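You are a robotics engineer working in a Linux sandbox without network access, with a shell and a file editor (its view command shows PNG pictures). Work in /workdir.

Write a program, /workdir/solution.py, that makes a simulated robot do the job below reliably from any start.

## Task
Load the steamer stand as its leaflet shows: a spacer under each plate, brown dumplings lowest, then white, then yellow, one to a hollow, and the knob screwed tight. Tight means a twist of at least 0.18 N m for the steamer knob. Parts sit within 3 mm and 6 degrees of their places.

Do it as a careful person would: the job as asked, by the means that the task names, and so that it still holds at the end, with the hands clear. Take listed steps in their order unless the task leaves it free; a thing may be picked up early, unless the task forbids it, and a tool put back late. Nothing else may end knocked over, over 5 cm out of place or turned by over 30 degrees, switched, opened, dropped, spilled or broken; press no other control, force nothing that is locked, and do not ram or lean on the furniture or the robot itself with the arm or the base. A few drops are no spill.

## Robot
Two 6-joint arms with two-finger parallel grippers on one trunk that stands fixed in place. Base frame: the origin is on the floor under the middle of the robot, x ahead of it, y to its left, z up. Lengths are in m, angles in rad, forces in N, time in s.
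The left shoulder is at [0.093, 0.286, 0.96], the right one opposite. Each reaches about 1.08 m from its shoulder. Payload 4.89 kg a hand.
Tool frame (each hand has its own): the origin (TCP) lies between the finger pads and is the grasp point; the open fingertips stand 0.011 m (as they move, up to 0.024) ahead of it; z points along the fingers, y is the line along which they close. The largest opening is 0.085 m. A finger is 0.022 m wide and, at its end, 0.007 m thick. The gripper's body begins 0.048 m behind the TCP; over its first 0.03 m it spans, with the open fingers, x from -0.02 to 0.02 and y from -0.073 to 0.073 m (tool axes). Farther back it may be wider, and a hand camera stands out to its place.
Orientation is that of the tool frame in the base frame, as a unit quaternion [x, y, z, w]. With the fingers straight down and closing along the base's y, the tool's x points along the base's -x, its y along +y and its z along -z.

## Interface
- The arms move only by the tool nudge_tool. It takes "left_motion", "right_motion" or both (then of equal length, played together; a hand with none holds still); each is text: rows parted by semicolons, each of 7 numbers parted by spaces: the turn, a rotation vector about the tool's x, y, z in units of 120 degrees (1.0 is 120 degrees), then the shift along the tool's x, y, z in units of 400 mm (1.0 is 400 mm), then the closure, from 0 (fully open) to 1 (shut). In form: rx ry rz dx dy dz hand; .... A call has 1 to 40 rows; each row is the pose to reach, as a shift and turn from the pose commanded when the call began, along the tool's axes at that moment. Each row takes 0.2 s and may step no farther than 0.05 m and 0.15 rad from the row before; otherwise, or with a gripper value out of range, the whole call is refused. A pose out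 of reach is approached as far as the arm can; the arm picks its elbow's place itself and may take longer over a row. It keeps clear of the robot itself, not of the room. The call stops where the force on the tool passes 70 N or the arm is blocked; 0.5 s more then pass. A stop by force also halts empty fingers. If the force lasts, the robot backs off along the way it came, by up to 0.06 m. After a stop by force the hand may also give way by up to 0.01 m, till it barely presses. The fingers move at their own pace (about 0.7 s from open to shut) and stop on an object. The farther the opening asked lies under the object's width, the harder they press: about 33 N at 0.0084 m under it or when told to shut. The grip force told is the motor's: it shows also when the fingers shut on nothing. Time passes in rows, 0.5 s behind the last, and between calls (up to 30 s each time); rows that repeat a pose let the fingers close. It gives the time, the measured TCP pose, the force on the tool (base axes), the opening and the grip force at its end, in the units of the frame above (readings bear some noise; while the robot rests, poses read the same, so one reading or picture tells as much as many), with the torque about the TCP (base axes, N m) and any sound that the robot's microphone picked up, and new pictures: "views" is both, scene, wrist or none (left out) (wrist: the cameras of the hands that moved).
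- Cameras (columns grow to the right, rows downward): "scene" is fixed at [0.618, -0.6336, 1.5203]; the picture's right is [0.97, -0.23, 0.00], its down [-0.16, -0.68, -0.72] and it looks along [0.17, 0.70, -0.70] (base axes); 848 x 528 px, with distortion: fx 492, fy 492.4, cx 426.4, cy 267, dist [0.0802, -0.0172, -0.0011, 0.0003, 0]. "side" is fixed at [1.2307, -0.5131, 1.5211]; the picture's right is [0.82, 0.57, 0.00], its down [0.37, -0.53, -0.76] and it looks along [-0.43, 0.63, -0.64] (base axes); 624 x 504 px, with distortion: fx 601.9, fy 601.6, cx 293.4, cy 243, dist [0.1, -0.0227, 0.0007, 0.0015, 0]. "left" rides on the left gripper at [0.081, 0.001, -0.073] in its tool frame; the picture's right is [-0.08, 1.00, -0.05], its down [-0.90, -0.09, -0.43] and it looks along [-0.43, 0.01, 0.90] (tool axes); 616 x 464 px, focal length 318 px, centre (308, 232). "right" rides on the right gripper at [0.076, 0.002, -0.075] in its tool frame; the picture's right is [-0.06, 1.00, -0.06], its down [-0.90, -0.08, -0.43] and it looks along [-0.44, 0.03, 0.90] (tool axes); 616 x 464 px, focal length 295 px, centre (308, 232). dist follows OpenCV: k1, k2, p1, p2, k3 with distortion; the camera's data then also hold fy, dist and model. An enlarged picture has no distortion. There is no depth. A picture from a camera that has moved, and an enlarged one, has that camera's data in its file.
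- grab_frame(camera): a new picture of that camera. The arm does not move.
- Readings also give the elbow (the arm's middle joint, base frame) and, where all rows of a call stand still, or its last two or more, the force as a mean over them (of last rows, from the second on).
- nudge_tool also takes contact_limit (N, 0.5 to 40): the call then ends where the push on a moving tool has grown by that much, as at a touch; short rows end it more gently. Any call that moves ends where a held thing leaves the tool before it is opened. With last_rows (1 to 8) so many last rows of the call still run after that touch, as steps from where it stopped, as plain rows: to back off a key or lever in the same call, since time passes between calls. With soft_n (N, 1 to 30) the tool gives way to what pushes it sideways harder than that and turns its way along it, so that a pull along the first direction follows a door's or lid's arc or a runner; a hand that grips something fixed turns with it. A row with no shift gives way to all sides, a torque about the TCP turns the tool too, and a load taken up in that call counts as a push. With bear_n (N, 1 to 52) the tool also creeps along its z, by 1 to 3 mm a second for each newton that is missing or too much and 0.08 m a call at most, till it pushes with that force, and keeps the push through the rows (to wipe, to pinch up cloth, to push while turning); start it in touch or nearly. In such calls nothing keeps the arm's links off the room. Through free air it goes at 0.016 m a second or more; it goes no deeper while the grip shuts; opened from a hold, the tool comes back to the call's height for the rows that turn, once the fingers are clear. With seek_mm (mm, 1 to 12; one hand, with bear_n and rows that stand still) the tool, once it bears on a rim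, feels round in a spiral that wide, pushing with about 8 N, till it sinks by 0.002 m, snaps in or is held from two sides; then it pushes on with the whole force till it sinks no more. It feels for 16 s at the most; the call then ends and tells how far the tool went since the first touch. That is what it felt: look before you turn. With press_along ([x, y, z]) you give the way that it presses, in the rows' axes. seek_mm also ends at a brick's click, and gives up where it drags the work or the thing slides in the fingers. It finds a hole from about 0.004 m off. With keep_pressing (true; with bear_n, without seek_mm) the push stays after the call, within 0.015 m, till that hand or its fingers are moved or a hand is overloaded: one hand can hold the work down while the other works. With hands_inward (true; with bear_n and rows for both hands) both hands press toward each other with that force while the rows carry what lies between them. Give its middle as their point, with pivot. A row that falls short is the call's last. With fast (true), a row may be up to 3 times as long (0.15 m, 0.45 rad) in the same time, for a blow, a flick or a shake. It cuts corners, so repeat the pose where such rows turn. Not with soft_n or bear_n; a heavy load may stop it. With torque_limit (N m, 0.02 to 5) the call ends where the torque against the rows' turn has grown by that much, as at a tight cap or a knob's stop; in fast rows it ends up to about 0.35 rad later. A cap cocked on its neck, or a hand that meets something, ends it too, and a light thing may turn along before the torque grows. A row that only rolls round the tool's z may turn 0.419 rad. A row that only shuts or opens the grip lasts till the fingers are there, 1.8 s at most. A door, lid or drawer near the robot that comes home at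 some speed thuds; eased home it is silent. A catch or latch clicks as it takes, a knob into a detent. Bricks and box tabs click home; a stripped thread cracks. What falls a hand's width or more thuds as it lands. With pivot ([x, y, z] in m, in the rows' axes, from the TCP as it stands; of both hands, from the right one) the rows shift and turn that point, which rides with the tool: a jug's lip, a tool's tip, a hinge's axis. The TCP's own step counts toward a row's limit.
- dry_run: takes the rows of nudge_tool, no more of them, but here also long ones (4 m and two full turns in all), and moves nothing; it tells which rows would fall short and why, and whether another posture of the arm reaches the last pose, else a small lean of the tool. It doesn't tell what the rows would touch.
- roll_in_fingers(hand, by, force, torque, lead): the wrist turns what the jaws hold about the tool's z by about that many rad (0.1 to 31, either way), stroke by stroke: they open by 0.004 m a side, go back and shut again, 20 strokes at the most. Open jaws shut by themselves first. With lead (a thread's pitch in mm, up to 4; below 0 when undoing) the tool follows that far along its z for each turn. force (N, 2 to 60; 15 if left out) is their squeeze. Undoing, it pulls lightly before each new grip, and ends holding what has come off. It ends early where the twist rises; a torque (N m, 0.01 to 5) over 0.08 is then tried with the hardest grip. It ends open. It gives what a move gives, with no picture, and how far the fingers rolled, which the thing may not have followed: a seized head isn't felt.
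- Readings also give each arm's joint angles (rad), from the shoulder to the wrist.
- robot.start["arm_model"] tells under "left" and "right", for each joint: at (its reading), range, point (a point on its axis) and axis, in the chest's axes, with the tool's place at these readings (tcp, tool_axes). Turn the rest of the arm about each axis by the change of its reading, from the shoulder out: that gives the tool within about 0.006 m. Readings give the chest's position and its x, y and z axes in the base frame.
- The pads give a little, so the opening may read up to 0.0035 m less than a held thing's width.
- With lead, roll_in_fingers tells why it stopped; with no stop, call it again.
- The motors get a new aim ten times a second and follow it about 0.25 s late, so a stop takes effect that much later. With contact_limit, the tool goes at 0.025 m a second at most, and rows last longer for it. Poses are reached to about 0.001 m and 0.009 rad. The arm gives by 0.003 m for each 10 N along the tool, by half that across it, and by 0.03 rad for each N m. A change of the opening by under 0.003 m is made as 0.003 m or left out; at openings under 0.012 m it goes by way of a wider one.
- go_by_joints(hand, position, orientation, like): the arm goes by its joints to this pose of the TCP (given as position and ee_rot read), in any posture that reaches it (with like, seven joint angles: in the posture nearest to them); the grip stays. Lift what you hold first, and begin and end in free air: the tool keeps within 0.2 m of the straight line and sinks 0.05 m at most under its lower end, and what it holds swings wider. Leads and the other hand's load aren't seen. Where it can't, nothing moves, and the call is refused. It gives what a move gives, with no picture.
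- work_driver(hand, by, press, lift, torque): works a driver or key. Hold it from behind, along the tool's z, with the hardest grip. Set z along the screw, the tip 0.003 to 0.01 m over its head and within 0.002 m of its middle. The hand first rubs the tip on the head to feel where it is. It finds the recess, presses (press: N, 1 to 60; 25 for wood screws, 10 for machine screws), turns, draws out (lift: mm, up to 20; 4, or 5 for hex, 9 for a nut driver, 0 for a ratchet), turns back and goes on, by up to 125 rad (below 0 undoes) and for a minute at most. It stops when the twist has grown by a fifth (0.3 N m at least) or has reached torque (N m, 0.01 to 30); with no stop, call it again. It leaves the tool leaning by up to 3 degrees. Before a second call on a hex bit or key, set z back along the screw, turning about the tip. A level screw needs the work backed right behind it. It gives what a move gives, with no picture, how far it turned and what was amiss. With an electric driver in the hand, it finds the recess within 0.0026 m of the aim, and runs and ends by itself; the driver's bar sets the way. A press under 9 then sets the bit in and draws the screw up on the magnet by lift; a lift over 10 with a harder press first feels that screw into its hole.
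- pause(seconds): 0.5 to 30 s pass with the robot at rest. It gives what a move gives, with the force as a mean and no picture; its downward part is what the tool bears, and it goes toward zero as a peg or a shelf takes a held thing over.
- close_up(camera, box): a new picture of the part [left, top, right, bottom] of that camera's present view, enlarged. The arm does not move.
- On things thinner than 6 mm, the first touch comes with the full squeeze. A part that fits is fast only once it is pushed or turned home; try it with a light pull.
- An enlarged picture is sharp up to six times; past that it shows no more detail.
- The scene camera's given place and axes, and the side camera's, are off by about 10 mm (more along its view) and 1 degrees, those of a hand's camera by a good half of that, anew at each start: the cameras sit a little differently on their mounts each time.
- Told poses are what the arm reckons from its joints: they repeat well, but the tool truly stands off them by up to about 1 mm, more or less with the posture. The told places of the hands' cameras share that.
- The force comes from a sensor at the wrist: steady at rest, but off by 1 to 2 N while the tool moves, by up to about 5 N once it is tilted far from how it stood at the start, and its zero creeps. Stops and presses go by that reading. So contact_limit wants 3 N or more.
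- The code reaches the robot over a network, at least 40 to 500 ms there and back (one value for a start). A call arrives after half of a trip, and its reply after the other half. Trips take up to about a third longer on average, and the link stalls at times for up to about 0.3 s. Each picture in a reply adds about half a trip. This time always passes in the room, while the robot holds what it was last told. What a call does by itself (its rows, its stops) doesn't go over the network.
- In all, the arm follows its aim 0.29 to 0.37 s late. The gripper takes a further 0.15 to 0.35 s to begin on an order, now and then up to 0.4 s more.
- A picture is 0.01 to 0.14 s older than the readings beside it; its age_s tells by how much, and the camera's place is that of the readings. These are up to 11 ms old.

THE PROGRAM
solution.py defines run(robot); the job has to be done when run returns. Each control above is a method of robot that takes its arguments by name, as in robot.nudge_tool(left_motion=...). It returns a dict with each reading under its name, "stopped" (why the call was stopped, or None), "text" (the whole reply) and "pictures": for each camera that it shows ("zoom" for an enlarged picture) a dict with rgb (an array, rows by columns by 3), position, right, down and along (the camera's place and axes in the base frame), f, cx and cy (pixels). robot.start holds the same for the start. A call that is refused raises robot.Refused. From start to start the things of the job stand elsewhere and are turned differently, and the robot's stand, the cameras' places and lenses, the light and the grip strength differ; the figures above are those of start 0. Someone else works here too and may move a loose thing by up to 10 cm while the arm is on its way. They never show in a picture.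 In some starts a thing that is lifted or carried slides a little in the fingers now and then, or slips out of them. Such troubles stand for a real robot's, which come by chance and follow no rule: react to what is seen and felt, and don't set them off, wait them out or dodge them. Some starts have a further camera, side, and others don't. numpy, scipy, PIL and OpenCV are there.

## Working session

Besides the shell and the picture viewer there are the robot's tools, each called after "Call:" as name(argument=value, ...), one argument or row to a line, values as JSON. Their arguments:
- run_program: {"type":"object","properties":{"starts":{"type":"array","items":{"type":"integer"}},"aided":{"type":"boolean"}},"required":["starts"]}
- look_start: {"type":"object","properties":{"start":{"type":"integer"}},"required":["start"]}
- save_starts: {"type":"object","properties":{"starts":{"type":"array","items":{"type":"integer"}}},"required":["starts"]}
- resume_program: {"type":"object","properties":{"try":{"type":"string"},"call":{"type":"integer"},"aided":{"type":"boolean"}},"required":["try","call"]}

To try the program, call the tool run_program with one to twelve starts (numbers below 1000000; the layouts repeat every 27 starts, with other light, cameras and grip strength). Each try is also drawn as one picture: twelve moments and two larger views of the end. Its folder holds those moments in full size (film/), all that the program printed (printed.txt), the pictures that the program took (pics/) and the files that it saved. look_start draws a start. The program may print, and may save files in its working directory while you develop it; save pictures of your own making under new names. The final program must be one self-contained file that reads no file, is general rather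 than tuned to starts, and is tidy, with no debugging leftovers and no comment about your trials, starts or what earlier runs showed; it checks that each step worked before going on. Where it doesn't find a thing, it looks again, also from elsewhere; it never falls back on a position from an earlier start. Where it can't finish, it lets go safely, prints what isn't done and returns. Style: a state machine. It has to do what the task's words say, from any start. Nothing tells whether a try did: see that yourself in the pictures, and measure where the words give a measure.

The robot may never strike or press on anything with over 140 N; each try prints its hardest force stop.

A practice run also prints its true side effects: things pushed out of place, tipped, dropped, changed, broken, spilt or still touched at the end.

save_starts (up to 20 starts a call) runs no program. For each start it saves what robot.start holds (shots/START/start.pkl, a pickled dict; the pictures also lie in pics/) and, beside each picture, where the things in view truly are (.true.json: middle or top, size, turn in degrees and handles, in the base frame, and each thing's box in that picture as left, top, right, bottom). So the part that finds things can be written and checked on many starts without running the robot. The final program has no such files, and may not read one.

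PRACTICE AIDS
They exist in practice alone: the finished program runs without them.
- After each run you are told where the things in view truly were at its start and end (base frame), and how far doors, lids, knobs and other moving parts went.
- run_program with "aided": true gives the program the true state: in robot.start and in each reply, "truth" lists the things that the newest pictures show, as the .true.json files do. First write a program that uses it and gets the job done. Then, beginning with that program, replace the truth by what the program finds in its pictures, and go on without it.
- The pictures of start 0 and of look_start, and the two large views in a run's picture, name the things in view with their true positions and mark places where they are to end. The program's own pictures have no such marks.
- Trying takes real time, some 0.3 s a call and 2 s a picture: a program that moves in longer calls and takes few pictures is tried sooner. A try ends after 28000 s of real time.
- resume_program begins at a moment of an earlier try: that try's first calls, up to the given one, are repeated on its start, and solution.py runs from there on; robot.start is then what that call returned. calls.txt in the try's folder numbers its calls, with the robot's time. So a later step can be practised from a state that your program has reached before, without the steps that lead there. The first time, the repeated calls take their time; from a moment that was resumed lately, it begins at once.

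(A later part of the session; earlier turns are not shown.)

```bash
cd /workdir/dev; cat src/60_job.py
```

```text
# ---------------------------------------------------------------- the job

class State(enum.Enum):
    CALIBRATE = enum.auto()
    SURVEY = enum.auto()
    PLAN = enum.auto()
    PEER = enum.auto()
    EXAMINE = enum.auto()
    APPROACH = enum.auto()
    GRASP = enum.auto()
    SLIDE = enum.auto()
    LIFT = enum.auto()
    CARRY = enum.auto()
    THREAD = enum.auto()
    LOWER = enum.auto()
    SCREW = enum.auto()
    TIGHTEN = enum.auto()
    RELEASE = enum.auto()
    INSPECT = enum.auto()
    RECOVER = enum.auto()
    PUT_BACK = enum.auto()
    WITHDRAW = enum.auto()
    DONE = enum.auto()


# Views of the left hand, mirrored for the right one: x, y, height over the table, yaw and lean in degrees.
OVERVIEW = [(0.7, 0.5, 0.33, 0, -10), (0.87, 0.5, 0.32, 0, 0), (0.87, 0.16, 0.32, 0, 0), (0.7, 0.17, 0.33, 0, -10)]
SIDE_VIEWS = [(0.62, 0.45, 0.28, 30, 20), (0.88, 0.45, 0.34, 90, -10), (0.75, 0.33, 0.3, 140, 0),
              (0.8, 0.25, 0.28, -25, 36), (0.7, 0.2, 0.3, -65, 5), (0.88, 0.25, 0.34, -110, -10)]
SQUEEZES = {BROWN: 2.4 * MM, WHITE: 3 * MM, YELLOW: 2.3 * MM}
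FEELERS = [np.zeros(3), *2 * MM * heading(np.array([0, 120, 240]) * DEG)]
THREAD_PITCH_MM = 1.25
SEATING_NM, TIGHT_NM, TWIST_LIMIT_NM = 0.08, 0.22, 0.29
MOST_SETBACKS_A_STEP, MOST_PLANS_A_STEP, MOST_SLIDES_A_STEP = 5, 50, 3


class Job:
    """The state machine. Each state's method does its step, checks it and returns the next state."""

    def __init__(self, robot):
        self.body = Body(robot)
        self.bench = self.planner = self.errand = self.hold = self.target = None
        self.stand_spot, self.pictures, self.examined, self.peered = np.zeros(3), [], {}, False
        self.progress = self.setbacks = self.plans = self.slides = 0

    def run(self):
        state = State.CALIBRATE
        while state is not State.DONE:
            try:
                state = getattr(self, state.name.lower())()
            except Exception as setback:
                print(f"{state.name.lower()}: {setback}")
                self.setbacks += 1
                state = (State.DONE if state is State.WITHDRAW else
                         State.WITHDRAW if self.setbacks > 2 * MOST_SETBACKS_A_STEP else State.RECOVER)
        undone = self.bench.still_to_load() if self.bench and self.bench.stack else LOADING_ORDER
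        print(f"Not done: the knob is not tight; still to load: {', '.join(shape.name for shape in undone)}."
              if undone else "Done: the stand is loaded and the knob is tight.")

    # ------------------------------------------------------------ moving and looking

    def look_from(self, views, table):
        pictures = []
        for arm in self.body.arms:
            arm.opening = FULL_GAP
        for x, y, height, yaw, lean in views:
            self.body.move({arm: [Pose((x, arm.side * y, table + height), attitude(arm.side * yaw * DEG, lean * DEG))]
                            for arm in self.body.arms}, settle=2)
            pictures += [arm.picture() for arm in self.body.arms]
        return pictures

    def travel(self, arm, goal):
        """Takes the hand to the goal by a clear route. A held thing is looked at when it seems to be gone."""
        carries = self.hold and arm is self.errand.arm
        for _ in range(4):
            route = (self.planner.route(arm, goal, self.errand.thing.at_pose(self.hold), [self.errand.thing])
                     if carries else self.planner.route(arm, goal))
            stopped = arm.move(*route, settle=1)
            if not (carries and stopped and "left the tool" in stopped):
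                break
            self.measure_hold()
        if stopped or norm(arm.pose().at - arm.within_reach(goal).at) > 8 * MM:
            raise Setback(f"the {arm.name} arm did not arrive")

    def settle_at(self, arm, pose):
        """Takes the hand the last bit of the way."""
        miss = arm.pose().inverse() @ pose
        if (norm(miss.at) > 0.9 * MM or miss.tilt > 0.5 * DEG) and arm.move(pose, step=0.01, settle=1):
            raise Setback(f"the {arm.name} arm was stopped")

    def keep_watch(self, arm):
        """Takes the arm out of the way, with its camera on the stand."""
        at = np.array([0.52, arm.side * 0.5, self.bench.table + 0.34])
        sight = self.bench.stand.middle - at
        pose = Pose(at, attitude(bearing(sight), angle_between(unit(sight), -UP) - 30 * DEG))
        if norm(arm.pose().at - at) > 0.02 or angle_between(arm.pose().axis, pose.axis) > 10 * DEG:
            self.travel(arm, pose)

    def both_views(self, point, radius):
        return [arm.close_up(point, radius) for arm in self.body.arms]

    def look_round(self, thing, spot, radius):
        """Close-ups of a spot of the thing from several sides."""
        arm, pictures = min(self.body.arms, key=lambda arm: norm(spot - arm.base)), []
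        self.keep_watch(self.body.other(arm))
        arm.opening = FULL_GAP
        for pose in self.planner.viewpoints(arm, thing, spot):
            self.travel(arm, pose)
            pictures.append(arm.close_up(spot, radius))
        return pictures

    def follow(self, seen):
        """Takes over where the errand's thing was seen, and moves the pick along; returns by how much."""
        errand = self.errand
        shift = seen.middle - errand.thing.middle
        errand.thing.pose, errand.pick = seen.pose, errand.pick.shifted(shift)
        return norm(shift)

    def entry(self):
        """Where the hand comes down for its pick."""
        return self.errand.pick.shifted(self.planner.way_out(self.errand.pick, self.errand.thing))

    def feels_hold(self):
        """Whether the fingers feel the errand's thing. A light hold shows in some readings only."""
        arm = self.errand.arm
        for _ in range(4):
            if arm.squeeze() > LEAST_SQUEEZE_N:
                return arm.gap() > 4 * MM
            arm.move()
        return False

    def measure_hold(self):
        """Sees how the thing sits in the fingers."""
        arm, thing, others = self.errand.arm, self.errand.thing, self.bench.things(without=[self.errand.thing])
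        felt, tool = self.feels_hold(), arm.pose()
        thing.pose, pads = tool @ self.hold, np.roll(tool.axes, 1, 1)
        pictures = self.both_views(thing.middle, thing.extent + 12 * MM)
        firm = freedoms(0.8 * MM, 0.8 * MM, 0.3 * DEG, 0.5 * DEG, thing.shape.soft * 0.02, axes=pads)
        loose = np.r_[freedoms(7 * MM, 0.8 * MM, 0.3 * DEG, 8 * DEG, thing.shape.soft * 0.02, axes=pads),
                      freedoms(spin=(thing.shape is PLATE) * 14 * DEG, axes=thing.pose.axes)]
        fit, slid = (Fit([thing], pictures, rows, others) for rows in (firm, loose))
        shift = norm(slid.thing.middle - thing.middle)
        if fit.quality < min(0.75, slid.quality - 0.08) and shift < (16 if felt else 5) * MM:
            fit = slid
        if not felt and not (thing.shape.soft and fit.quality > 0.5):
            self.hold = None
            raise Setback(f"the {thing.shape.name} is not in the fingers")
        if fit.quality < SEEN:
            raise Setback(f"the {thing.shape.name} is not seen in the fingers")
        if fit is slid or not thing.shape.soft:
            thing.pose, self.hold = fit.thing.pose, tool.inverse() @ fit.thing.pose

    def let_go(self):
        """Opens and rises. A dumpling is first eased, so that it sinks straight down between the fingers."""
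        arm, thing = self.errand.arm, self.errand.thing
        if self.hold:
            opening = max(thing.width, arm.gap()) + 2 * FINGER_PLAY
            for _ in range(2 * thing.shape.soft):
                arm.move(opening=arm.gap() + JAW_STEP, settle=1)
            arm.set_opening(opening)
        self.hold = None
        arm.move(arm.aim().shifted(HOVER * UP), step=0.02, settle=1)

    def check_stand(self, newest=()):
        """Makes sure of where the stand is."""
        stand = self.bench.stand
        if not self.bench.follow_stand(self.both_views(stand.middle, stand.extent + 0.01), newest):
            self.bench.find_stand(Overview([arm.picture() for arm in self.body.arms], self.bench.table))

    # ------------------------------------------------------------ states

    def calibrate(self):
        """Calibrates the hand cameras on the table, and finds all things in the same pictures."""
        for arm in self.body.arms:
            arm.learn_noise()
        guess = self.body.left.base[2] - 0.2
        pictures = self.look_from([(0.68, y, 0.34, 0, -10) for y in (0.28, 0.48)], guess)
        table = np.mean([table_height_by_parallax(*pictures[k::2], guess) for k in (0, 1)])
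        pictures += self.look_from(SIDE_VIEWS + OVERVIEW[:0:-1], table)
        table, misfit = calibrate(self.body.arms, pictures, table)
        if misfit > 1.6 * MM:
            raise Setback("the pictures of the table do not agree")
        self.bench = Bench(table)
        self.planner = Planner(self.body, self.bench)
        overview = Overview(pictures, table)
        self.bench.find_stand(overview)
        dumplings = overview.rough_dumplings(self.bench.scale)
        for arm in self.body.arms:
            arm.table_colour = overview.table_colour(arm)
            arm.tones = overview.tones_seen(arm, dumplings)
            arm.learn_close_up_cast()
        self.bench.survey(overview)
        return State.PLAN

    def survey(self):
        """Finds everything anew. What has moved is to be examined."""
        bench, self.peered = self.bench, False
        sure = [thing for thing in bench.loose if thing not in bench.doubtful and not thing.lies]
        overview = Overview(self.look_from(OVERVIEW + SIDE_VIEWS[::-1], bench.table), bench.table)
        bench.find_stand(overview)
        for arm in self.body.arms:
            self.keep_watch(arm)
        spot = bench.crown.pose.at + 0.04 * UP
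        bench.recount(self.both_views(spot, 0.1) + overview.nearest_pictures(spot, []))
        bench.survey(overview)
        bench.doubtful |= {thing for thing in bench.loose if not bench.is_on_rod(thing)
                           and all(norm(thing.middle - other.middle) > 3 * MM for other in sure)}
        return State.PLAN

    def plan(self):
        """Chooses the next errand."""
        bench = self.bench
        if len(bench.stack) > self.progress:
            self.progress, self.setbacks, self.plans, self.slides = len(bench.stack), 0, 0, 0
        self.plans += 1
        if not bench.still_to_load() or self.plans > MOST_PLANS_A_STEP:
            return State.WITHDRAW
        if bench.doubtful:
            return State.EXAMINE
        if not self.peered and bench.crown.shape is PLATE and max(map(bench.missing, LOADING_ORDER)) > 0:
            return State.PEER
        if len(bench.stack) == 1 and norm(bench.stand.middle - self.stand_spot) > 0.02:
            self.errand = self.planner.stand_errand()
            if self.errand:
                return State.APPROACH
            self.stand_spot = bench.stand.middle
        self.errand = self.slides < MOST_SLIDES_A_STEP and self.planner.sliding_errand() or self.planner.next_errand()
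        if self.errand.slides:
            self.slides += 1
            bench.stack.remove(self.errand.thing)
            bench.loose.append(self.errand.thing)
        return State.APPROACH

    def peer(self):
        """Looks under the plates for what is missing."""
        bench, self.peered = self.bench, True
        pictures = self.look_round(bench.stand, bench.stand.pose.at + 0.02 * UP, bench.crown.radius + 0.02)
        for shape in (*DUMPLINGS, SPACER, KNOB):
            if bench.missing(shape) > 0:
                bench.find_sheltered(pictures, shape)
        return State.PLAN

    def examine(self):
        """Looks closely at a doubtful thing, to see whether it is there and how it lies."""
        bench, thing = self.bench, self.bench.doubtful.pop()
        pictures = self.look_round(thing, thing.middle, thing.extent + 0.02)
        bench.loose.remove(thing)
        if bench.is_on_stand(thing):
            bench.take_stock(pictures)
        quality, seen = bench.scrutinise(thing, pictures)
        if quality > CLEARLY_SEEN and bench.vacant(seen.middle):
            bench.loose.append(seen)
            self.examined[seen] = quality
        alike = [other for other in bench.loose if other.shape is thing.shape and other not in bench.doubtful]
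        if len(alike) > bench.still_to_load().count(thing.shape):
            bench.loose.remove(min(alike, key=lambda other: self.examined.get(other, 1)))
        return State.PLAN

    def approach(self):
        """Takes the hand over the thing, and makes sure that it is still there."""
        arm, thing = self.errand.arm, self.errand.thing
        self.keep_watch(self.body.other(arm))
        self.travel(arm, self.entry().shifted(HOVER * UP))
        arm.set_opening(thing.width + 2 * FINGER_PLAY)
        self.pictures = [arm.close_up(thing.middle, thing.extent + 0.013)]
        if self.bench.is_hidden(thing, self.pictures[0].pose.at):
            return State.GRASP
        quality, seen = self.bench.identify(thing, self.pictures, MM if self.errand.slides else 8 * MM)
        if quality < SEEN:
            raise Setback(f"the {thing.shape.name} is not where it was")
        trusted = self.errand.slides or self.bench.is_on_rod(thing) or thing in self.examined
        if quality < thing.shape.clear + 0.08 and not trusted:
            self.bench.doubtful.add(thing)
            return State.PLAN
        return State.PLAN if self.follow(seen) > 3 * MM else State.GRASP

    def grasp(self):
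        """Grips the thing."""
        arm, thing = self.errand.arm, self.errand.thing
        arm.move(self.entry(), self.errand.pick, step=5 * MM, contact_limit=4)
        if norm(arm.pose().at - self.errand.pick.at) > 6 * MM:
            raise Setback(f"the hand met something on its way to the {thing.shape.name}")
        self.pictures.append(arm.close_up(thing.middle, thing.extent + 0.01))
        fit, newest = (Fit([thing], pictures, freedoms(slide=1.5 * MM), self.bench.things(without=[thing]))
                       for pictures in (self.pictures, self.pictures[1:]))
        hidden = self.bench.is_hidden(thing, self.pictures[1].pose.at)
        if newest.quality < thing.shape.clear - (0.13 if thing.shape.soft else 0.05) and not hidden:
            raise Setback(f"the {thing.shape.name} is not between the fingers")
        self.follow(fit.thing)
        self.settle_at(arm, self.errand.pick)
        if thing.shape is KNOB and self.bench.is_on_rod(thing):
            return State.SCREW
        hold = arm.pose().inverse() @ thing.pose
        sides = thing.at_pose(hold).span(np.array([0, 1, 0]))
        self.hold = hold.shifted((0, -(sides.mean() if thing.lies else hold.at[1]), 0))
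        if thing.shape.soft:
            arm.pinch(np.ptp(sides) * thing.width / (2 * thing.radius) - SQUEEZES[thing.shape])
        else:
            arm.move(opening=0, settle=1)
        return State.SLIDE if self.errand.slides else State.LIFT

    def slide(self):
        """Shifts the dumpling to the middle of its hollow."""
        arm, thing = self.errand.arm, self.errand.thing
        self.target = Pose(self.errand.seats[0], thing.pose.axes)
        shift = level(self.target.at - (arm.pose() @ self.hold).at)
        arm.move(arm.aim().shifted(shift + MM * UP), step=MM, settle=1, contact_limit=4)
        return State.RELEASE

    def lift(self):
        """Lifts the thing a little, and sees that it came along."""
        self.errand.pick = entry = self.entry()
        for _ in range(3):
            if not self.errand.arm.move(entry, entry.shifted(0.025 * UP), step=7 * MM, settle=1):
                break
        self.measure_hold()
        return State.CARRY

    def carry(self):
        """Brings the thing over its place, and sees again how it is held and where the stand is."""
        arm, thing = self.errand.arm, self.errand.thing
        for _ in range(4):
            _, self.target = self.planner.placing(self.errand, self.hold)
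            if not self.target:
                break
            self.travel(arm, self.planner.set_down(self.errand, self.hold, self.target)[1])
            self.measure_hold()
            if self.errand.loads:
                self.check_stand()
                self.errand.seats = self.bench.seats()
                self.target.at = min(self.errand.seats, key=lambda seat: norm(seat - self.target.at))
            above = self.planner.set_down(self.errand, self.hold, self.target)[1]
            if norm(above.at - arm.pose().at) < 4 * MM and angle_between(above.axis, arm.pose().axis) < 3 * DEG:
                self.settle_at(arm, above)
                return State.THREAD if self.errand.loads and not thing.shape.soft else State.LOWER
        raise Setback(f"the {thing.shape.name} cannot be brought over its place")

    def thread(self):
        """Gets the thing's hole on to the rod."""
        arm, thing = self.errand.arm, self.errand.thing
        _, above = self.planner.set_down(self.errand, self.hold, self.target)

        def is_on():
            return (arm.pose() @ self.hold).at[2] < self.bench.stand.top[2] - 5 * MM

        for feeler in FEELERS:
            below = above.shifted(feeler - 0.02 * UP)
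            arm.move(above.shifted(feeler), below, step=2 * MM, contact_limit=6)
            if not is_on() and self.feels_hold():
                arm.move(below, step=2 * MM, contact_limit=6)
            if not is_on() and self.feels_hold():
                arm.seek_down()
            if not self.feels_hold():
                self.hold = None
                raise Setback(f"the {thing.shape.name} left the fingers")
            if is_on():
                return State.SCREW if thing.shape is KNOB else State.LOWER
            arm.move(arm.aim().at_height(above.at[2]), step=5 * MM)
        raise Setback(f"the {thing.shape.name} does not go on the rod")

    def lower(self):
        """Lowers the thing to its place."""
        arm, thing = self.errand.arm, self.errand.thing
        goal, _ = self.planner.set_down(self.errand, self.hold, self.target)
        height, on_rod = goal.at[2], self.errand.loads and not thing.shape.soft
        for _ in range(6):
            before = arm.pose().at[2]
            stopped = before > height and arm.move(arm.aim().at_height(height) if on_rod else goal,
                                                   step=5 * MM, contact_limit=12 if on_rod else 4)
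            if arm.pose().at[2] < height + 3 * MM:
                return State.RELEASE
            if not on_rod and "left the tool" not in (stopped or ""):
                break
            if on_rod and arm.pose().at[2] > before - 2 * MM:
                arm.seek_down()
        raise Setback(f"the {thing.shape.name} does not go down to its place")

    def screw(self):
        """Runs the knob down to its seat. Where it binds higher up, it is turned back and run down anew."""
        arm, knob, self.hold = self.errand.arm, self.errand.thing, None
        for _ in range(3):
            if not any(arm.roll(by=31, lead=THREAD_PITCH_MM, torque=SEATING_NM) for _ in range(5)):
                break
            seen = self.bench.knob_on_rod(self.both_views(self.bench.stand.top, knob.extent + 0.02))
            if not seen:
                break
            if seen.pose.at[2] < self.bench.seats()[0][2] + SEAT_TOLERANCE:
                return State.TIGHTEN
            arm.roll(by=-3, lead=-THREAD_PITCH_MM)
        raise Setback("the knob does not run down to its seat")

    def tighten(self):
        """Twists the knob till it has twice borne the torque, pushing down so that the stand does not turn along."""
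        arm, borne = self.errand.arm, 0
        start, opening = Pose(arm.pose().at, attitude(arm.azimuth(arm.pose()))), arm.opening
        for push in np.array([4, 4, 5, 6, 7, 8]) * MM:
            arm.move(start, settle=1)
            zero, pushing = arm.reading("ft_torque")[2], start.shifted(-push * UP)
            arm.move(opening=0, settle=1)
            twist = [pushing.turned(turn(-angle * UP), pushing.at) for angle in np.arange(0, 1, 0.04)]
            stopped = arm.move(pushing, *twist, torque_limit=TWIST_LIMIT_NM)
            borne += "torque grew" in (stopped or "") or arm.reading("ft_torque")[2] - zero > TIGHT_NM
            arm.set_opening(opening)
            if borne == 2:
                self.target = Pose(self.bench.seats()[0])
                return State.RELEASE
        raise Setback("the knob does not come tight")

    def release(self):
        """Lets go and takes the hand clear."""
        self.let_go()
        self.errand.thing.pose = self.target
        return State.INSPECT

    def inspect(self):
        """Sees that the thing is where it was put."""
        bench, thing, count = self.bench, self.errand.thing, len(self.bench.stack)
        if thing is bench.stand:
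            self.check_stand()
        elif self.errand.loads:
            bench.loose.remove(thing)
            if not thing.shape.soft:
                self.check_stand([thing])
            pictures = self.both_views(thing.middle, thing.extent + 0.02)
            knob = bench.knob_on_rod(pictures)
            if knob:
                bench.stack.append(knob)
            bench.take_stock(pictures, [thing])
            if len(bench.stack) == count:
                raise Setback(f"the {thing.shape.name} is not seen in its place")
        elif thing in self.examined:
            bench.doubtful.add(thing)
        return State.PLAN

    def recover(self):
        """Frees the hand after a setback, so that the table can be looked over again."""
        if self.hold:
            return State.PUT_BACK
        if self.errand:
            entry, errand, self.errand = self.entry(), self.errand, None
            errand.arm.set_opening(max(errand.thing.width + 2 * FINGER_PLAY, errand.arm.gap()))
            if norm(errand.arm.pose().at - errand.pick.at) < norm(entry.at - errand.pick.at):
                errand.arm.move(entry, step=7 * MM)
            self.keep_watch(errand.arm)
        if self.setbacks > MOST_SETBACKS_A_STEP:
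            return State.WITHDRAW
        return State.SURVEY if self.bench and self.bench.stack else State.CALIBRATE

    def put_back(self):
        """Sets the held thing down where it was taken."""
        arm, pick = self.errand.arm, self.errand.pick
        with contextlib.suppress(Setback):
            self.travel(arm, pick.shifted(HOVER / 2 * UP))
        if self.hold:
            arm.move(arm.aim().at_height(pick.at[2]), step=5 * MM, contact_limit=4)
        self.let_go()
        return State.RECOVER

    def withdraw(self):
        """Takes both hands clear of the work."""
        if self.bench and self.bench.stack:
            for arm in self.body.arms:
                self.keep_watch(arm)
        return State.DONE


def run(robot):
    Job(robot).run()
```

```bash
cd /workdir/dev; cat src/20_cal.py; cat hook.py hook2.py build.sh; cat t11.py; ls; ls /workdir
```

```text
# ---------------------------------------------------------------- calibration on the table's grain

class Grid:
    """A raster over the ground within the arms' reach: columns along x, rows along y."""
    LOW, HIGH = np.array([0.42, -0.95]), np.array([1.3, 0.95])

    def __init__(self, cell):
        self.cell = cell
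        self.size = tuple(int(n) for n in np.round((self.HIGH - self.LOW) / cell))
        self.to_ground = np.array([[cell, 0, self.LOW[0]], [0, cell, self.LOW[1]], [0, 0, 1]])

    def places(self):
        lines = [np.float32(low + self.cell * np.arange(count)) for low, count in zip(self.LOW, self.size)]
        return np.stack(np.meshgrid(*lines), -1)

    def within(self, radius, point):
        return norm(self.places - np.float32(point[:2])) < radius

    def index(self, points):
        cells = np.round((points[..., :2] - self.LOW) / self.cell).astype(int)
        cells = np.clip(cells, 0, np.array(self.size) - 1)
        return cells[..., 1], cells[..., 0]

    def from_above(self, picture, layer, z):
        """A layer of a picture as it would lie on the level z; zero where it is not seen."""
        matrix = picture.homography(z) @ self.to_ground
        flat = cv2.warpPerspective(layer.astype(np.float32), matrix, self.size,
                                   flags=cv2.INTER_LINEAR | cv2.WARP_INVERSE_MAP)
        columns, rows = np.arange(self.size[0]), np.arange(self.size[1])[:, None]
        flat[matrix[2, 0] * columns + matrix[2, 1] * rows + matrix[2, 2] < 0.02] = 0
        return flat


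def pixel_grid(picture):
    return np.stack(np.meshgrid(*map(np.arange, picture.rgb.shape[1::-1])), -1)


def table_mask(picture, z):
    """The pixels that have the hue which is most common before the robot."""
    logs = np.log(cv2.GaussianBlur(picture.rgb.astype(np.float32), (0, 0), 1.5) + 6)
    hue = logs[..., 1:] - logs[..., :1]
    ground = picture.on_level(pixel_grid(picture), z)
    ahead = (ground[..., 0] > 0.6) & (ground[..., 0] < 1.05) & (np.abs(ground[..., 1]) < 0.6)
    counts, edges, _ = np.histogram2d(*hue[ahead].T, 100, [[-1, 1], [-1, 1]])
    peak = np.unravel_index(cv2.GaussianBlur(counts, (0, 0), 1.5).argmax(), counts.shape)
    return norm(hue - (edges[list(peak)] + 0.01)) < 0.1


def table_grain(picture, grid, z):
    """The table's fine mottle from above, and where it is seen."""
    near = norm(picture.on_level(pixel_grid(picture), z) - picture.pose.at) < 0.7
    mask = cv2.erode((table_mask(picture, z) & near).astype(np.uint8), np.ones((7, 7)), borderValue=0)
    seen = (grid.from_above(picture, mask, z) > 0.99).astype(np.float32)
    flat = grid.from_above(picture, np.log(picture.rgb.mean(2) + 6), z) * seen
    fine, coarse = (cv2.GaussianBlur(flat, (0, 0), s) / (cv2.GaussianBlur(seen, (0, 0), s) + 1e-6)
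                    for s in (1.2, 5))
    return np.round(128 + 127 * np.clip((fine - coarse) / 0.04, -1, 1) * seen).astype(np.uint8), seen > 0


def table_height_by_parallax(first, second, guess):
    """The table's height from two pictures taken a level shift apart."""
    grid = Grid(1.5 * MM)
    spectra = [np.fft.rfft2(table_grain(picture, grid, guess)[0] - 128.0) for picture in (first, second)]
    match = np.fft.irfft2(spectra[1] * spectra[0].conj(), grid.size[::-1])
    match = ndimage.maximum_filter(match, 5, mode="wrap")
    eye, shift = first.pose.at[2], (second.pose.at - first.pose.at)[:2]
    heights = guess + np.arange(-0.15, 0.15, MM)
    cells = np.round(np.outer((guess - heights) / (eye - heights), shift) / grid.cell).astype(int)
    scores = match[cells[:, 1], cells[:, 0]]
    return np.median(heights[scores == scores.max()])


def match_grain(pictures, z, search, least):
    """Pixels that show the same spot of the table: (picture, picture, pixels, pixels) for each pair.

    search: how far apart they may fall, in mm; least: the least correlation that counts.
    """
    grid, half = Grid(MM), 24
    grains = [table_grain(picture, grid, z) for picture in pictures]
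    whole = [cv2.blur(seen.astype(np.float32), (2 * half, 2 * half))[::40, ::40] > 0.9 for _, seen in grains]
    pairs = []
    for i, j in itertools.combinations(range(len(pictures)), 2):
        spots, wide, found = np.argwhere(whole[i] & whole[j]) * 40, half + search, []
        spots = spots[np.all((spots >= wide) & (spots < np.array(grid.size[::-1]) - wide), 1)]
        for v, u in spots[::len(spots) // 40 + 1]:
            score = cv2.matchTemplate(grains[j][0][v - wide:v + wide + 1, u - wide:u + wide + 1],
                                      grains[i][0][v - half:v + half + 1, u - half:u + half + 1],
                                      cv2.TM_CCOEFF_NORMED)
            _, best, _, (a, b) = cv2.minMaxLoc(score)
            if best > least and 0 < min(a, b) and max(a, b) < 2 * search:
                found.append((u, v, u + a - search + peak_offset(*score[b, a - 1:a + 2]),
                              v + b - search + peak_offset(*score[b - 1:b + 2, a])))
        if len(found) > 3:
            found = np.array(found)
            pairs.append((i, j, *(apply_homography(pictures[k].homography(z) @ grid.to_ground, cells)
                                  for k, cells in ((i, found[:, :2]), (j, found[:, 2:])))))
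    return pairs


def peak_offset(before, peak, after):
    return 0.5 * (before - after) / np.minimum(before - 2 * peak + after, -1e-9)


def calibrate(arms, pictures, z):
    """Fits the cameras' mounts and the joints' zeros; returns the table's height and the misfit."""
    arm_spread = np.r_[6 * MM, 6 * MM, 10 * MM, [0.012] * 3, [0.002] * 5]
    picture_spread = np.r_[[0.15 * MM] * 3, [0.0004] * 3]

    def adopt(values):
        for arm, errors in zip(arms, values[1:23].reshape(2, 11) * arm_spread):
            arm.mount_error, arm.joint_errors = Pose(errors[:3], turn(errors[3:6])), errors[6:]
        for picture in pictures:
            picture.correct()
        return z + values[0] * 0.03

    def spots(values):
        """Where the matched pixels fall on the table, as seen in the first and the second picture."""
        height = adopt(values)
        back = np.linalg.inv([picture.homography(height, picture.pose @ Pose(jitter[:3], turn(jitter[3:])))
                              for picture, jitter in zip(pictures, values[23:].reshape(-1, 6) * picture_spread)])
        mapped = np.einsum("snij,snj->sni", back[source][..., :2], pixels) + back[source][..., 2]
        return mapped[..., :2] / mapped[..., 2:]

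    def misses(values):
        return np.subtract(*spots(values))

    def slopes(values):
        matrix, steps = np.zeros((source.shape[1], 2, len(values))), 1e-3 * np.eye(len(values))
        present, rows = spots(values), np.arange(source.shape[1])
        for k in range(23):
            matrix[:, :, k] = np.subtract(*(spots(values + steps[k]) - present))
        for k in range(23, 29):
            first, second = spots(values + steps[k::6].sum(0)) - present
            matrix[rows, :, k + 6 * source[0]], matrix[rows, :, k + 6 * source[1]] = first, -second
        return matrix / 1e-3

    values = np.zeros(23 + 6 * len(pictures))
    for search, least, tolerances in ((30, 0.2, (30, 10, 5, 3, 1)), (4, 0.12, (1, 0.5, 0.5, 0.4))):
        pairs = match_grain(pictures, adopt(values), search, least)
        if any(sum(pictures[i].arm is arm is pictures[j].arm for i, j, _, _ in pairs) < 8 for arm in arms):
            raise Setback("the table's grain is not seen in enough pictures")
        source = np.concatenate([np.full((len(a), 2), (i, j)) for i, j, a, _ in pairs]).T
        pixels = np.concatenate([np.stack(pair[2:]) for pair in pairs], 1)
        for tolerance in np.array(tolerances) * MM:
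            miss = misses(values)
            weights = 1 / np.hypot(tolerance, norm(miss))[:, None]
            matrix = (slopes(values) * weights[..., None]).reshape(-1, len(values))
            values -= np.linalg.solve(matrix.T @ matrix + np.eye(len(values)),
                                      matrix.T @ (miss * weights).ravel() + values)
    misfit = np.median(norm(misses(values)))
    for arm in arms:
        mounts = [p.told_tool.inverse() @ p.told for p in pictures if p.arm is arm]
        arm.mount = Pose(np.mean([m.at for m in mounts], 0),
                         Rotation.from_matrix([m.axes for m in mounts]).mean().as_matrix()) @ arm.mount_error
    return adopt(values), misfit


# ======================= dev hook
import pickle as _pk, time as _time, sys as _sys
np.set_printoptions(precision=4, suppress=True, linewidth=200)
_LOG=open('log.txt','w')
def log(*a):
    print(*a,file=_LOG); _LOG.flush()
class Tap:
    """records every call and reply"""
    def __init__(s,r):
        s._r=r; s.start=r.start; s.Refused=r.Refused; s._f=open('tape.pkl','wb'); s.n=0; s.truth=r.start.get('truth'); s._dump('start',{},r.start)
    def _dump(s,name,kw,rep):
        rep=dict(rep)
        if rep.get('pictures'): rep['pictures']={k:{a:b for a,b in p.items() if a!='rgb'} for k,p in rep['pictures'].items()}
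        _pk.dump((s.n,name,kw,rep),s._f); s._f.flush()
    def __getattr__(s,name):
        def f(**kw):
            rep=getattr(s._r,name)(**kw); s.n+=1; s._dump(name,kw,rep)
            if rep.get('truth'): s.truth=rep['truth']
            extra=[x[:150] for x in rep['text'].split('\n') if not x.startswith(('left_','right_','time_s','chest','left joints','right joints','taken')) and 'times; it has' not in x]
            if extra: log('   #%d %s t=%s:'%(s.n,name,rep.get('time_s')),' | '.join(x.split('; the commanded')[0] for x in extra))
            return rep
        return f

import traceback as _tb
_NAMES={'steamer stand':STAND,'spacer tube':SPACER,'steamer plate':PLATE,'jaggery dumpling':BROWN,'rice dumpling':WHITE,'saffron dumpling':YELLOW,'steamer knob':KNOB}
_G={'state':'','k':0}
def _overlay(p,things,others,size=308):
    c=p.project(np.mean([t.middle for t in things],0)); r=min(max(max(t.extent for t in things)*p.pixels_per_metre(things[0].middle)*1.5,4),310); k=size/(2*r); o=np.clip(c,[r,min(r,232)],[616-r,max(464-r,232)])-r
    im=cv2.warpAffine(np.ascontiguousarray(p.rgb[...,::-1]),np.array([[k,0,-k*o[0]],[0,k,-k*o[1]]]),(size,size),flags=cv2.INTER_LINEAR)
    im=(255*(im/255.)**0.8).astype(np.uint8)
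    for t in things:
        P,N=t.outline(p); v=visible(P,p,list(things)+list(others))
        for u in (p.project(P[v])-o)*k: cv2.circle(im,tuple(int(x) for x in np.round(u*16)),14,(255,255,0),-1,cv2.LINE_AA,4)
    return im
def _vs_truth(t):
    c=[x for x in (_G['tap'].truth or []) if _NAMES.get(x['name']) is t.shape]
    if not c: return ''
    x=min(c,key=lambda x:norm(np.array(x['centre'])-t.middle)); d=(t.middle-x['centre'])*1e3
    return 'truth: d=%s tilt=%s'%(np.round(d,1),x.get('tilt')) if norm(d)<40 else ''
_fit0=Fit.__init__
def _fit(self,things,pictures,rows,others=(),*a,**kw):
    _fit0(self,things,pictures,rows,others,*a,**kw); _G['k']+=1; t=self.thing
    log('  fit%d %s%s q=%.2f at %s moved %s tilt %.1f'%(_G['k'],t.shape.name[:6],'+%d'%(len(things)-1) if len(things)>1 else '',self.quality,np.round(t.middle,4),np.round((t.middle-things[0].middle)*1e3,1),t.pose.tilt/DEG),_vs_truth(t))
    if pictures: cv2.imwrite('f%03d_%s_%s.jpg'%(_G['k'],_G['state'],t.shape.name[:5]),np.hstack([_overlay(p,self.things,others) for p in pictures[:2]]))
    ser=lambda L:[(x.shape.name,x.pose.at,x.pose.axes,x.scale) for x in L]
    _pk.dump(dict(k=_G['k'],state=_G['state'],things=ser(things),others=ser(others),rows=rows,pics=[p.n for p in pictures],out=ser(self.things),q=self.quality,truth=_G['tap'].truth),_G['fits']); _G['fits'].flush()
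Fit.__init__=_fit
_pic0=Picture.__init__
def _pic(self,*a): _pic0(self,*a); self.n=_G['tap'].n
Picture.__init__=_pic
def _wrap(name):
    f=getattr(Job,name)
    def g(self):
        _G['state']=name; t=_time.process_time(); log('%s  #%d t=%s'%(name.upper(),_G['tap'].n,self.body.readings['time_s']))
        try: r=f(self)
        except Exception as e: log('  !!',repr(e) if isinstance(e,Setback) else _tb.format_exc()); raise
        finally:
            if name in('calibrate','survey') and self.bench:
                b=self.bench; _pk.dump(dict(table=b.table,scale=b.scale,relief=np.float16(b.relief),room=np.float16(b.room),n=len(b.stack),things=[(x.shape.name,x.pose.at,x.pose.axes,x.scale) for x in b.things()],arms=[(a.mount_error.at,a.mount_error.axes,a.joint_errors,a.mount.at,a.mount.axes,a.table_colour) for a in self.body.arms]),open('bench%04d.pkl'%_G['tap'].n,'wb'))
        e=self.errand
        if name=='plan' and e: log('  ',e.arm.name,e.thing.shape.name,np.round(e.thing.middle,3),'att',np.round(attitude_angles(e.pick.axes)/DEG),'load' if e.loads else 'aside %s'%np.round(e.seats[0],3),'cpu %.1f'%(_time.process_time()-t))
        if name in('grasp','carry','lower'): log('   gap %.1f squeeze %.1f force %s att %s'%(e.arm.gap()*1e3,e.arm.squeeze(),e.arm.reading('ft_force'),np.round(attitude_angles(e.arm.pose().axes)/DEG,1)))
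        if name=='lower': log('   placed off by',np.round(((e.arm.pose()@self.hold).at-self.target.at)*1e3,2),'aim',np.round(((e.arm.aim()@self.hold).at-self.target.at)*1e3,2))
        return r
    setattr(Job,name,g)
for _s in State:
    if _s is not State.DONE: _wrap(_s.name.lower())
_DROPS={}
def _carry(self,f=Job.carry):
    e=self.errand; k=(e.thing.shape.name[0],len(self.bench.stack))
    if e.loads and k[1] in _DROPS:
        h=_DROPS.pop(k[1]); arm=e.arm; log('  INJECTED DROP',k,h)
        if h<0: self.travel(arm,arm.aim().at_height(self.bench.crown.top[2]-h+0.03).shifted(level(self.bench.stand.middle-e.thing.middle)+(0.02,-0.045,0)))
        else: arm.move(arm.aim().shifted(UP*(h-0.025)))
        arm.move(arm.aim().turned(turn(arm.aim().axes[:,1]*-0.5),arm.aim().at))
        arm.move(arm.aim().shifted((-0.01,0.01,0.01)),opening=e.thing.width+0.006,step=0.005); self.measure_hold()
    return f(self)
Job.carry=_carry
_OFFS={}
def _lower(self,f=Job.lower):
    if self.errand.loads and len(self.bench.stack) in _OFFS:
        self.target=self.target.shifted(_OFFS.pop(len(self.bench.stack))); log('  INJECTED OFFSET')
    return f(self)
Job.lower=_lower
def _scr(self,guess,pictures,f=Bench.scrutinise):
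    q,t=f(self,guess,pictures); log('  scrutinised',t.shape.name,'q%.2f'%q,len(pictures),'pics tilt %.0f'%(t.pose.tilt/DEG),_vs_truth(t)); return q,t
Bench.scrutinise=_scr
def run(robot):
    _G['tap']=Tap(robot); _G['fits']=open('fits.pkl','wb')
    try: Job(_G['tap']).run()
    except Exception as e: log(_tb.format_exc()); print('CRASH',repr(e))
#!/bin/bash
cd /workdir/dev
if [ "$1" = final ]; then cat src/*.py > ../solution.py; else cat src/*.py hook.py hook2.py "$@" > ../solution.py; fi
python -m py_compile ../solution.py && wc -l ../solution.py
# redo the i-th survey of a run offline:  run:i ...
from tape import *
import time
S=load_src(); ims=[]
for a in sys.argv[1:]:
    d,i=a.split(':'); R=Run(S,d); i=int(i); B=R.bench(i); N=int(sorted(glob.glob(R.d+'/bench*.pkl'))[i][-8:-4])
    ns=[n for n,name,kw,rep in R.T if name=='grab_frame' and n<=N]; ns=ns[:22] if i==0 else ns[-20:]
    O=S.Overview(R.pics(ns),B.table); t0=time.time(); f0=S.Bench.identify_fallen; L=[]
    def f(s,g,p):
        q,t=f0(s,g,p); L.append('%s %.2f %s t%.0f'%(t.shape.name[:2],q,np.round(t.middle,3),t.pose.tilt/S.DEG)); return q,t
    S.Bench.identify_fallen=f; B.survey(O); S.Bench.identify_fallen=f0
    print(a,'%.0fs'%(time.time()-t0),'missing',{s.name:B.missing(s) for s in R.SH.values() if B.missing(s)},'; '.join(L))
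    for t in B.doubtful: ims+=[overlay(S,p,[t],B.things([t]),crop=2.5,text=a) for p in O.nearest_pictures(t.top,B.stack)[:3]]
if ims: sheet(ims,6,300,'/workdir/pics/a.png')
build.sh
cache
cal006.pkl
cal006j.pkl
cal1.py
cal2.py
cal3.py
common.py
e1.py
e2.py
e3.py
e4.py
e5.py
e6.py
ed.py
geo.py
hook.py
hook2.py
lg.py
lib0.py
p1.py
p2.py
p3.py
p4.py
p5.py
p6.py
p7.py
show.py
sm.py
sq.py
sq2.py
src
src_bak1
src_bak2
src_bak3
src_bak4
src_bak5
t1.py
t10.py
t11.py
t12.py
t13.py
t14.py
t15.py
t16.py
t17.py
t18.py
t19.py
t2.py
t20.py
t21.py
t22.py
t23.py
t24.py
t25.py
t26.py
t27.py
t28.py
t29.py
t3.py
t30.py
t31.py
t32.py
t33.py
t34.py
t35.py
t36.py
t37.py
t38.py
t39.py
t4.py
t40.py
t41.py
t42.py
t43.py
t44.py
t45.py
t46.py
t47.py
t48.py
t49.py
t5.py
t6.py
t7.py
t8.py
t9.py
tape.py
tp.py
tr.py
x1.py
x2.py
x3.py
x4.py
x5.py
x6.py
x7.py
xs.py
__pycache__
dev
pics
runs
shots
solution.py
start0
```

```bash
cd /workdir/dev; cat tape.py; cat t49.py; ls ../runs | tail -12; ls ../runs/041*59*/ | grep -v '^f[0-9]' ; ls ../runs/041*59*/pics | head -40; du -sh ../runs; df -h /workdir | tail -1
```

```text
from common import *
import types,sys
def load_src(parts=None):
    m=types.ModuleType('sol'); sys.modules['sol']=m
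    for f in sorted(glob.glob('/workdir/dev/src/*.py')):
        exec(compile(open(f).read(),f,'exec'),m.__dict__)
    return m
def read_tape(d):
    T=[];f=open(d+'/tape.pkl','rb')
    while True:
        try: T.append(pickle.load(f))
        except Exception: break
    files=sorted((x for x in glob.glob(d+'/pics/*.png') if not os.path.basename(x).startswith('000_')),key=lambda x:int(os.path.basename(x).split('_')[0]))
    k=0
    for n,name,kw,rep in T:
        for c,p in (rep.get('pictures') or {}).items():
            if name=='start': p['file']=f'{d}/pics/000_{c}.png'
            else:
                while k<len(files) and not files[k].endswith(f'_{c}.png'): k+=1
                p['file']=files[k] if k<len(files) else None;k+=1
    return T
def withrgb(p): return dict(p,rgb=cv2.imread(p['file'])[...,::-1])
def offline(S,d):
    """body + list of (n, Picture maker)"""
    T=read_tape(d); st=dict(T[0][3]); st['pictures']={c:withrgb(p) for c,p in st['pictures'].items()}
    body=S.Body(types.SimpleNamespace(start=st)); P={}; rd=st
    for n,name,kw,rep in T[1:]:
        if 'left_position' in rep: rd=rep
        if rep.get('pictures') and 'camera' in kw:
            def mk(rd=rd,kw=kw,rep=rep):
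                body.readings=rd; p=S.Picture(getattr(body,kw['camera']),withrgb(list(rep['pictures'].values())[0])); p.truth=rep.get('truth'); return p
            P[n]=mk
    return body,P,T
def calibrated(S,d):
    body,P,T=offline(S,d); pics=[P[n]() for n in sorted(P)[:16]]; c=f'/workdir/dev/cache/{os.path.basename(d)}.pkl'
    if not os.path.exists(c):
        z=np.mean([S.table_height_by_parallax(pics[k],pics[k+2],0.77) for k in(0,1)]); z,e=S.calibrate(body.arms,pics,z)
        pickle.dump((z,[(a.mount_error,a.joint_errors,a.mount) for a in body.arms]),open(c,'wb'))
    z,A=pickle.load(open(c,'rb'))
    for a,v in zip(body.arms,A): a.mount_error,a.joint_errors,a.mount=v
    for p in pics: p.correct()
    return body,pics,z,P,T
NAMES={'steamer stand':'STAND','spacer tube':'SPACER','steamer plate':'PLATE','jaggery dumpling':'BROWN','rice dumpling':'WHITE','saffron dumpling':'YELLOW','steamer knob':'KNOB'}
def true_things(S,tr,k=None):
    k=k or [t for t in tr if t['name']=='steamer stand'][0]['size'][2]/0.1907
    return [S.Thing(getattr(S,NAMES[t['name']]),S.Pose([*t['centre'][:2],t['foot_top_z'][0]],S.turn(S.UP*t['yaw']*S.DEG)),k) for t in tr if t['name'] in NAMES]
def overlay(S,p,things,others=(),crop=None,size=300,text=None):
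    im=np.ascontiguousarray(p.rgb[...,::-1]); o=np.zeros(2); k=1
    if crop:
        c=p.project(things[0].middle); r=max(things[0].extent*p.pixels_per_metre(things[0].middle)*crop,4); k=size/(2*r); o=c-r
        im=cv2.warpAffine(im,np.array([[k,0,-k*o[0]],[0,k,-k*o[1]]]),(size,size),flags=cv2.INTER_CUBIC)
    im=gam(im,0.8)
    for t in things:
        P,N=t.outline(p); v=S.visible(P,p,list(things)+list(others))
        for u in (p.project(P[v])-o)*k: cv2.circle(im,tuple(int(x) for x in np.round(u*16)),20,(255,255,0),-1,cv2.LINE_AA,4)
    if text: cv2.putText(im,text,(4,24 if not crop else 16),0,0.8 if not crop else 0.5,(0,255,255),2 if not crop else 1)
    return im
def read_pk(f):
    f=open(f,'rb'); L=[]
    while True:
        try: L.append(pickle.load(f))
        except Exception: return L
class Run:
    def __init__(s,S,d):
        s.S=S; s.d=d=glob.glob('/workdir/runs/'+d)[0] if not d.startswith('/') else d; s.body,s.P,s.T=offline(S,d); s.SH={x.name:x for x in (S.STAND,S.SPACER,S.PLATE,S.KNOB,*S.DUMPLINGS)}
        s.b=b=pickle.load(open(sorted(glob.glob(d+'/bench*.pkl'))[0],'rb'))
        for a,v in zip(s.body.arms,b['arms']): a.mount_error,a.joint_errors,a.mount,a.table_colour=S.Pose(*v[:2]),v[2],S.Pose(*v[3:5]),v[5]
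        s.fits={f['k']:f for f in read_pk(d+'/fits.pkl')}; s.name=d.split('start')[-1]
    def things(s,L): return [s.S.Thing(s.SH[n],s.S.Pose(a,x),k) for n,a,x,k in L]
    def pics(s,L): return [s.P[n]() for n in L]
    def bench(s,i=0):
        S=s.S; b=pickle.load(open(sorted(glob.glob(s.d+'/bench*.pkl'))[i],'rb')); B=S.Bench(b['table']); B.scale,B.relief,B.room,B.grid=b['scale'],np.float64(b['relief']),np.float64(b['room']),S.Grid(0.0015)
        L=s.things(b['things']); B.stack,B.loose=L[:b['n']],L[b['n']:]; return B
    def true(s,f,t):
        c=[x for x in (f['truth'] or []) if getattr(s.S,NAMES.get(x['name'],'UP')) is t.shape]
        x=min(c,key=lambda x:np.linalg.norm(x['centre']-t.middle),default=None)
        return x if x and np.linalg.norm(x['centre']-t.middle)<0.03 else None
from tape import *
S=load_src(); R=Run(S,sys.argv[1]); ims=[]; G={}
for f in R.fits.values():
    if f['state']==sys.argv[2] and f['things'][0][0].startswith(sys.argv[3]) and f['pics']: G.setdefault(tuple(f['pics']),[]).append(f)
for k,L in list(G.items())[:int(sys.argv[4])]:
    f=max(L,key=lambda f:f['q']); row=[overlay(S,p,R.things(f['out']),R.things(f['others']),crop=1.8,text='%d q%.2f'%(f['k'],f['q'])) for p in R.pics(k)][:5]
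    ims+=row+[row[0]*0]*(5-len(row))
sheet(ims,5,260,'/workdir/pics/a.png')
038_start54
039_start49
039_start50
039_start56
040_start55
040_start56
040_start57
040_start58
041_start59
041_start60
041_start61
041_start62
bench0053.pkl
bench0227.pkl
bench0524.pkl
bench0683.pkl
bench0752.pkl
bench0840.pkl
bench0926.pkl
bench1010.pkl
calls.txt
film
film.png
fits.pkl
log.txt
pics
printed.txt
solution.py
tape.pkl
000_left.json
000_left.png
000_right.json
000_right.png
000_scene.json
000_scene.png
000_side.json
000_side.png
001_left.json
001_left.png
002_left.json
002_left.png
003_right.json
003_right.png
004_right.json
004_right.png
007_left.json
007_left.png
008_right.json
008_right.png
009_right.json
009_right.png
011_left.json
011_left.png
012_right.json
012_right.png
013_right.json
013_right.png
016_left.json
016_left.png
017_right.json
017_right.png
018_right.json
018_right.png
021_left.json
021_left.png
022_right.json
022_right.png
023_right.json
023_right.png
12G	../runs
/dev/vda        252G   13G   69G  16% /
```

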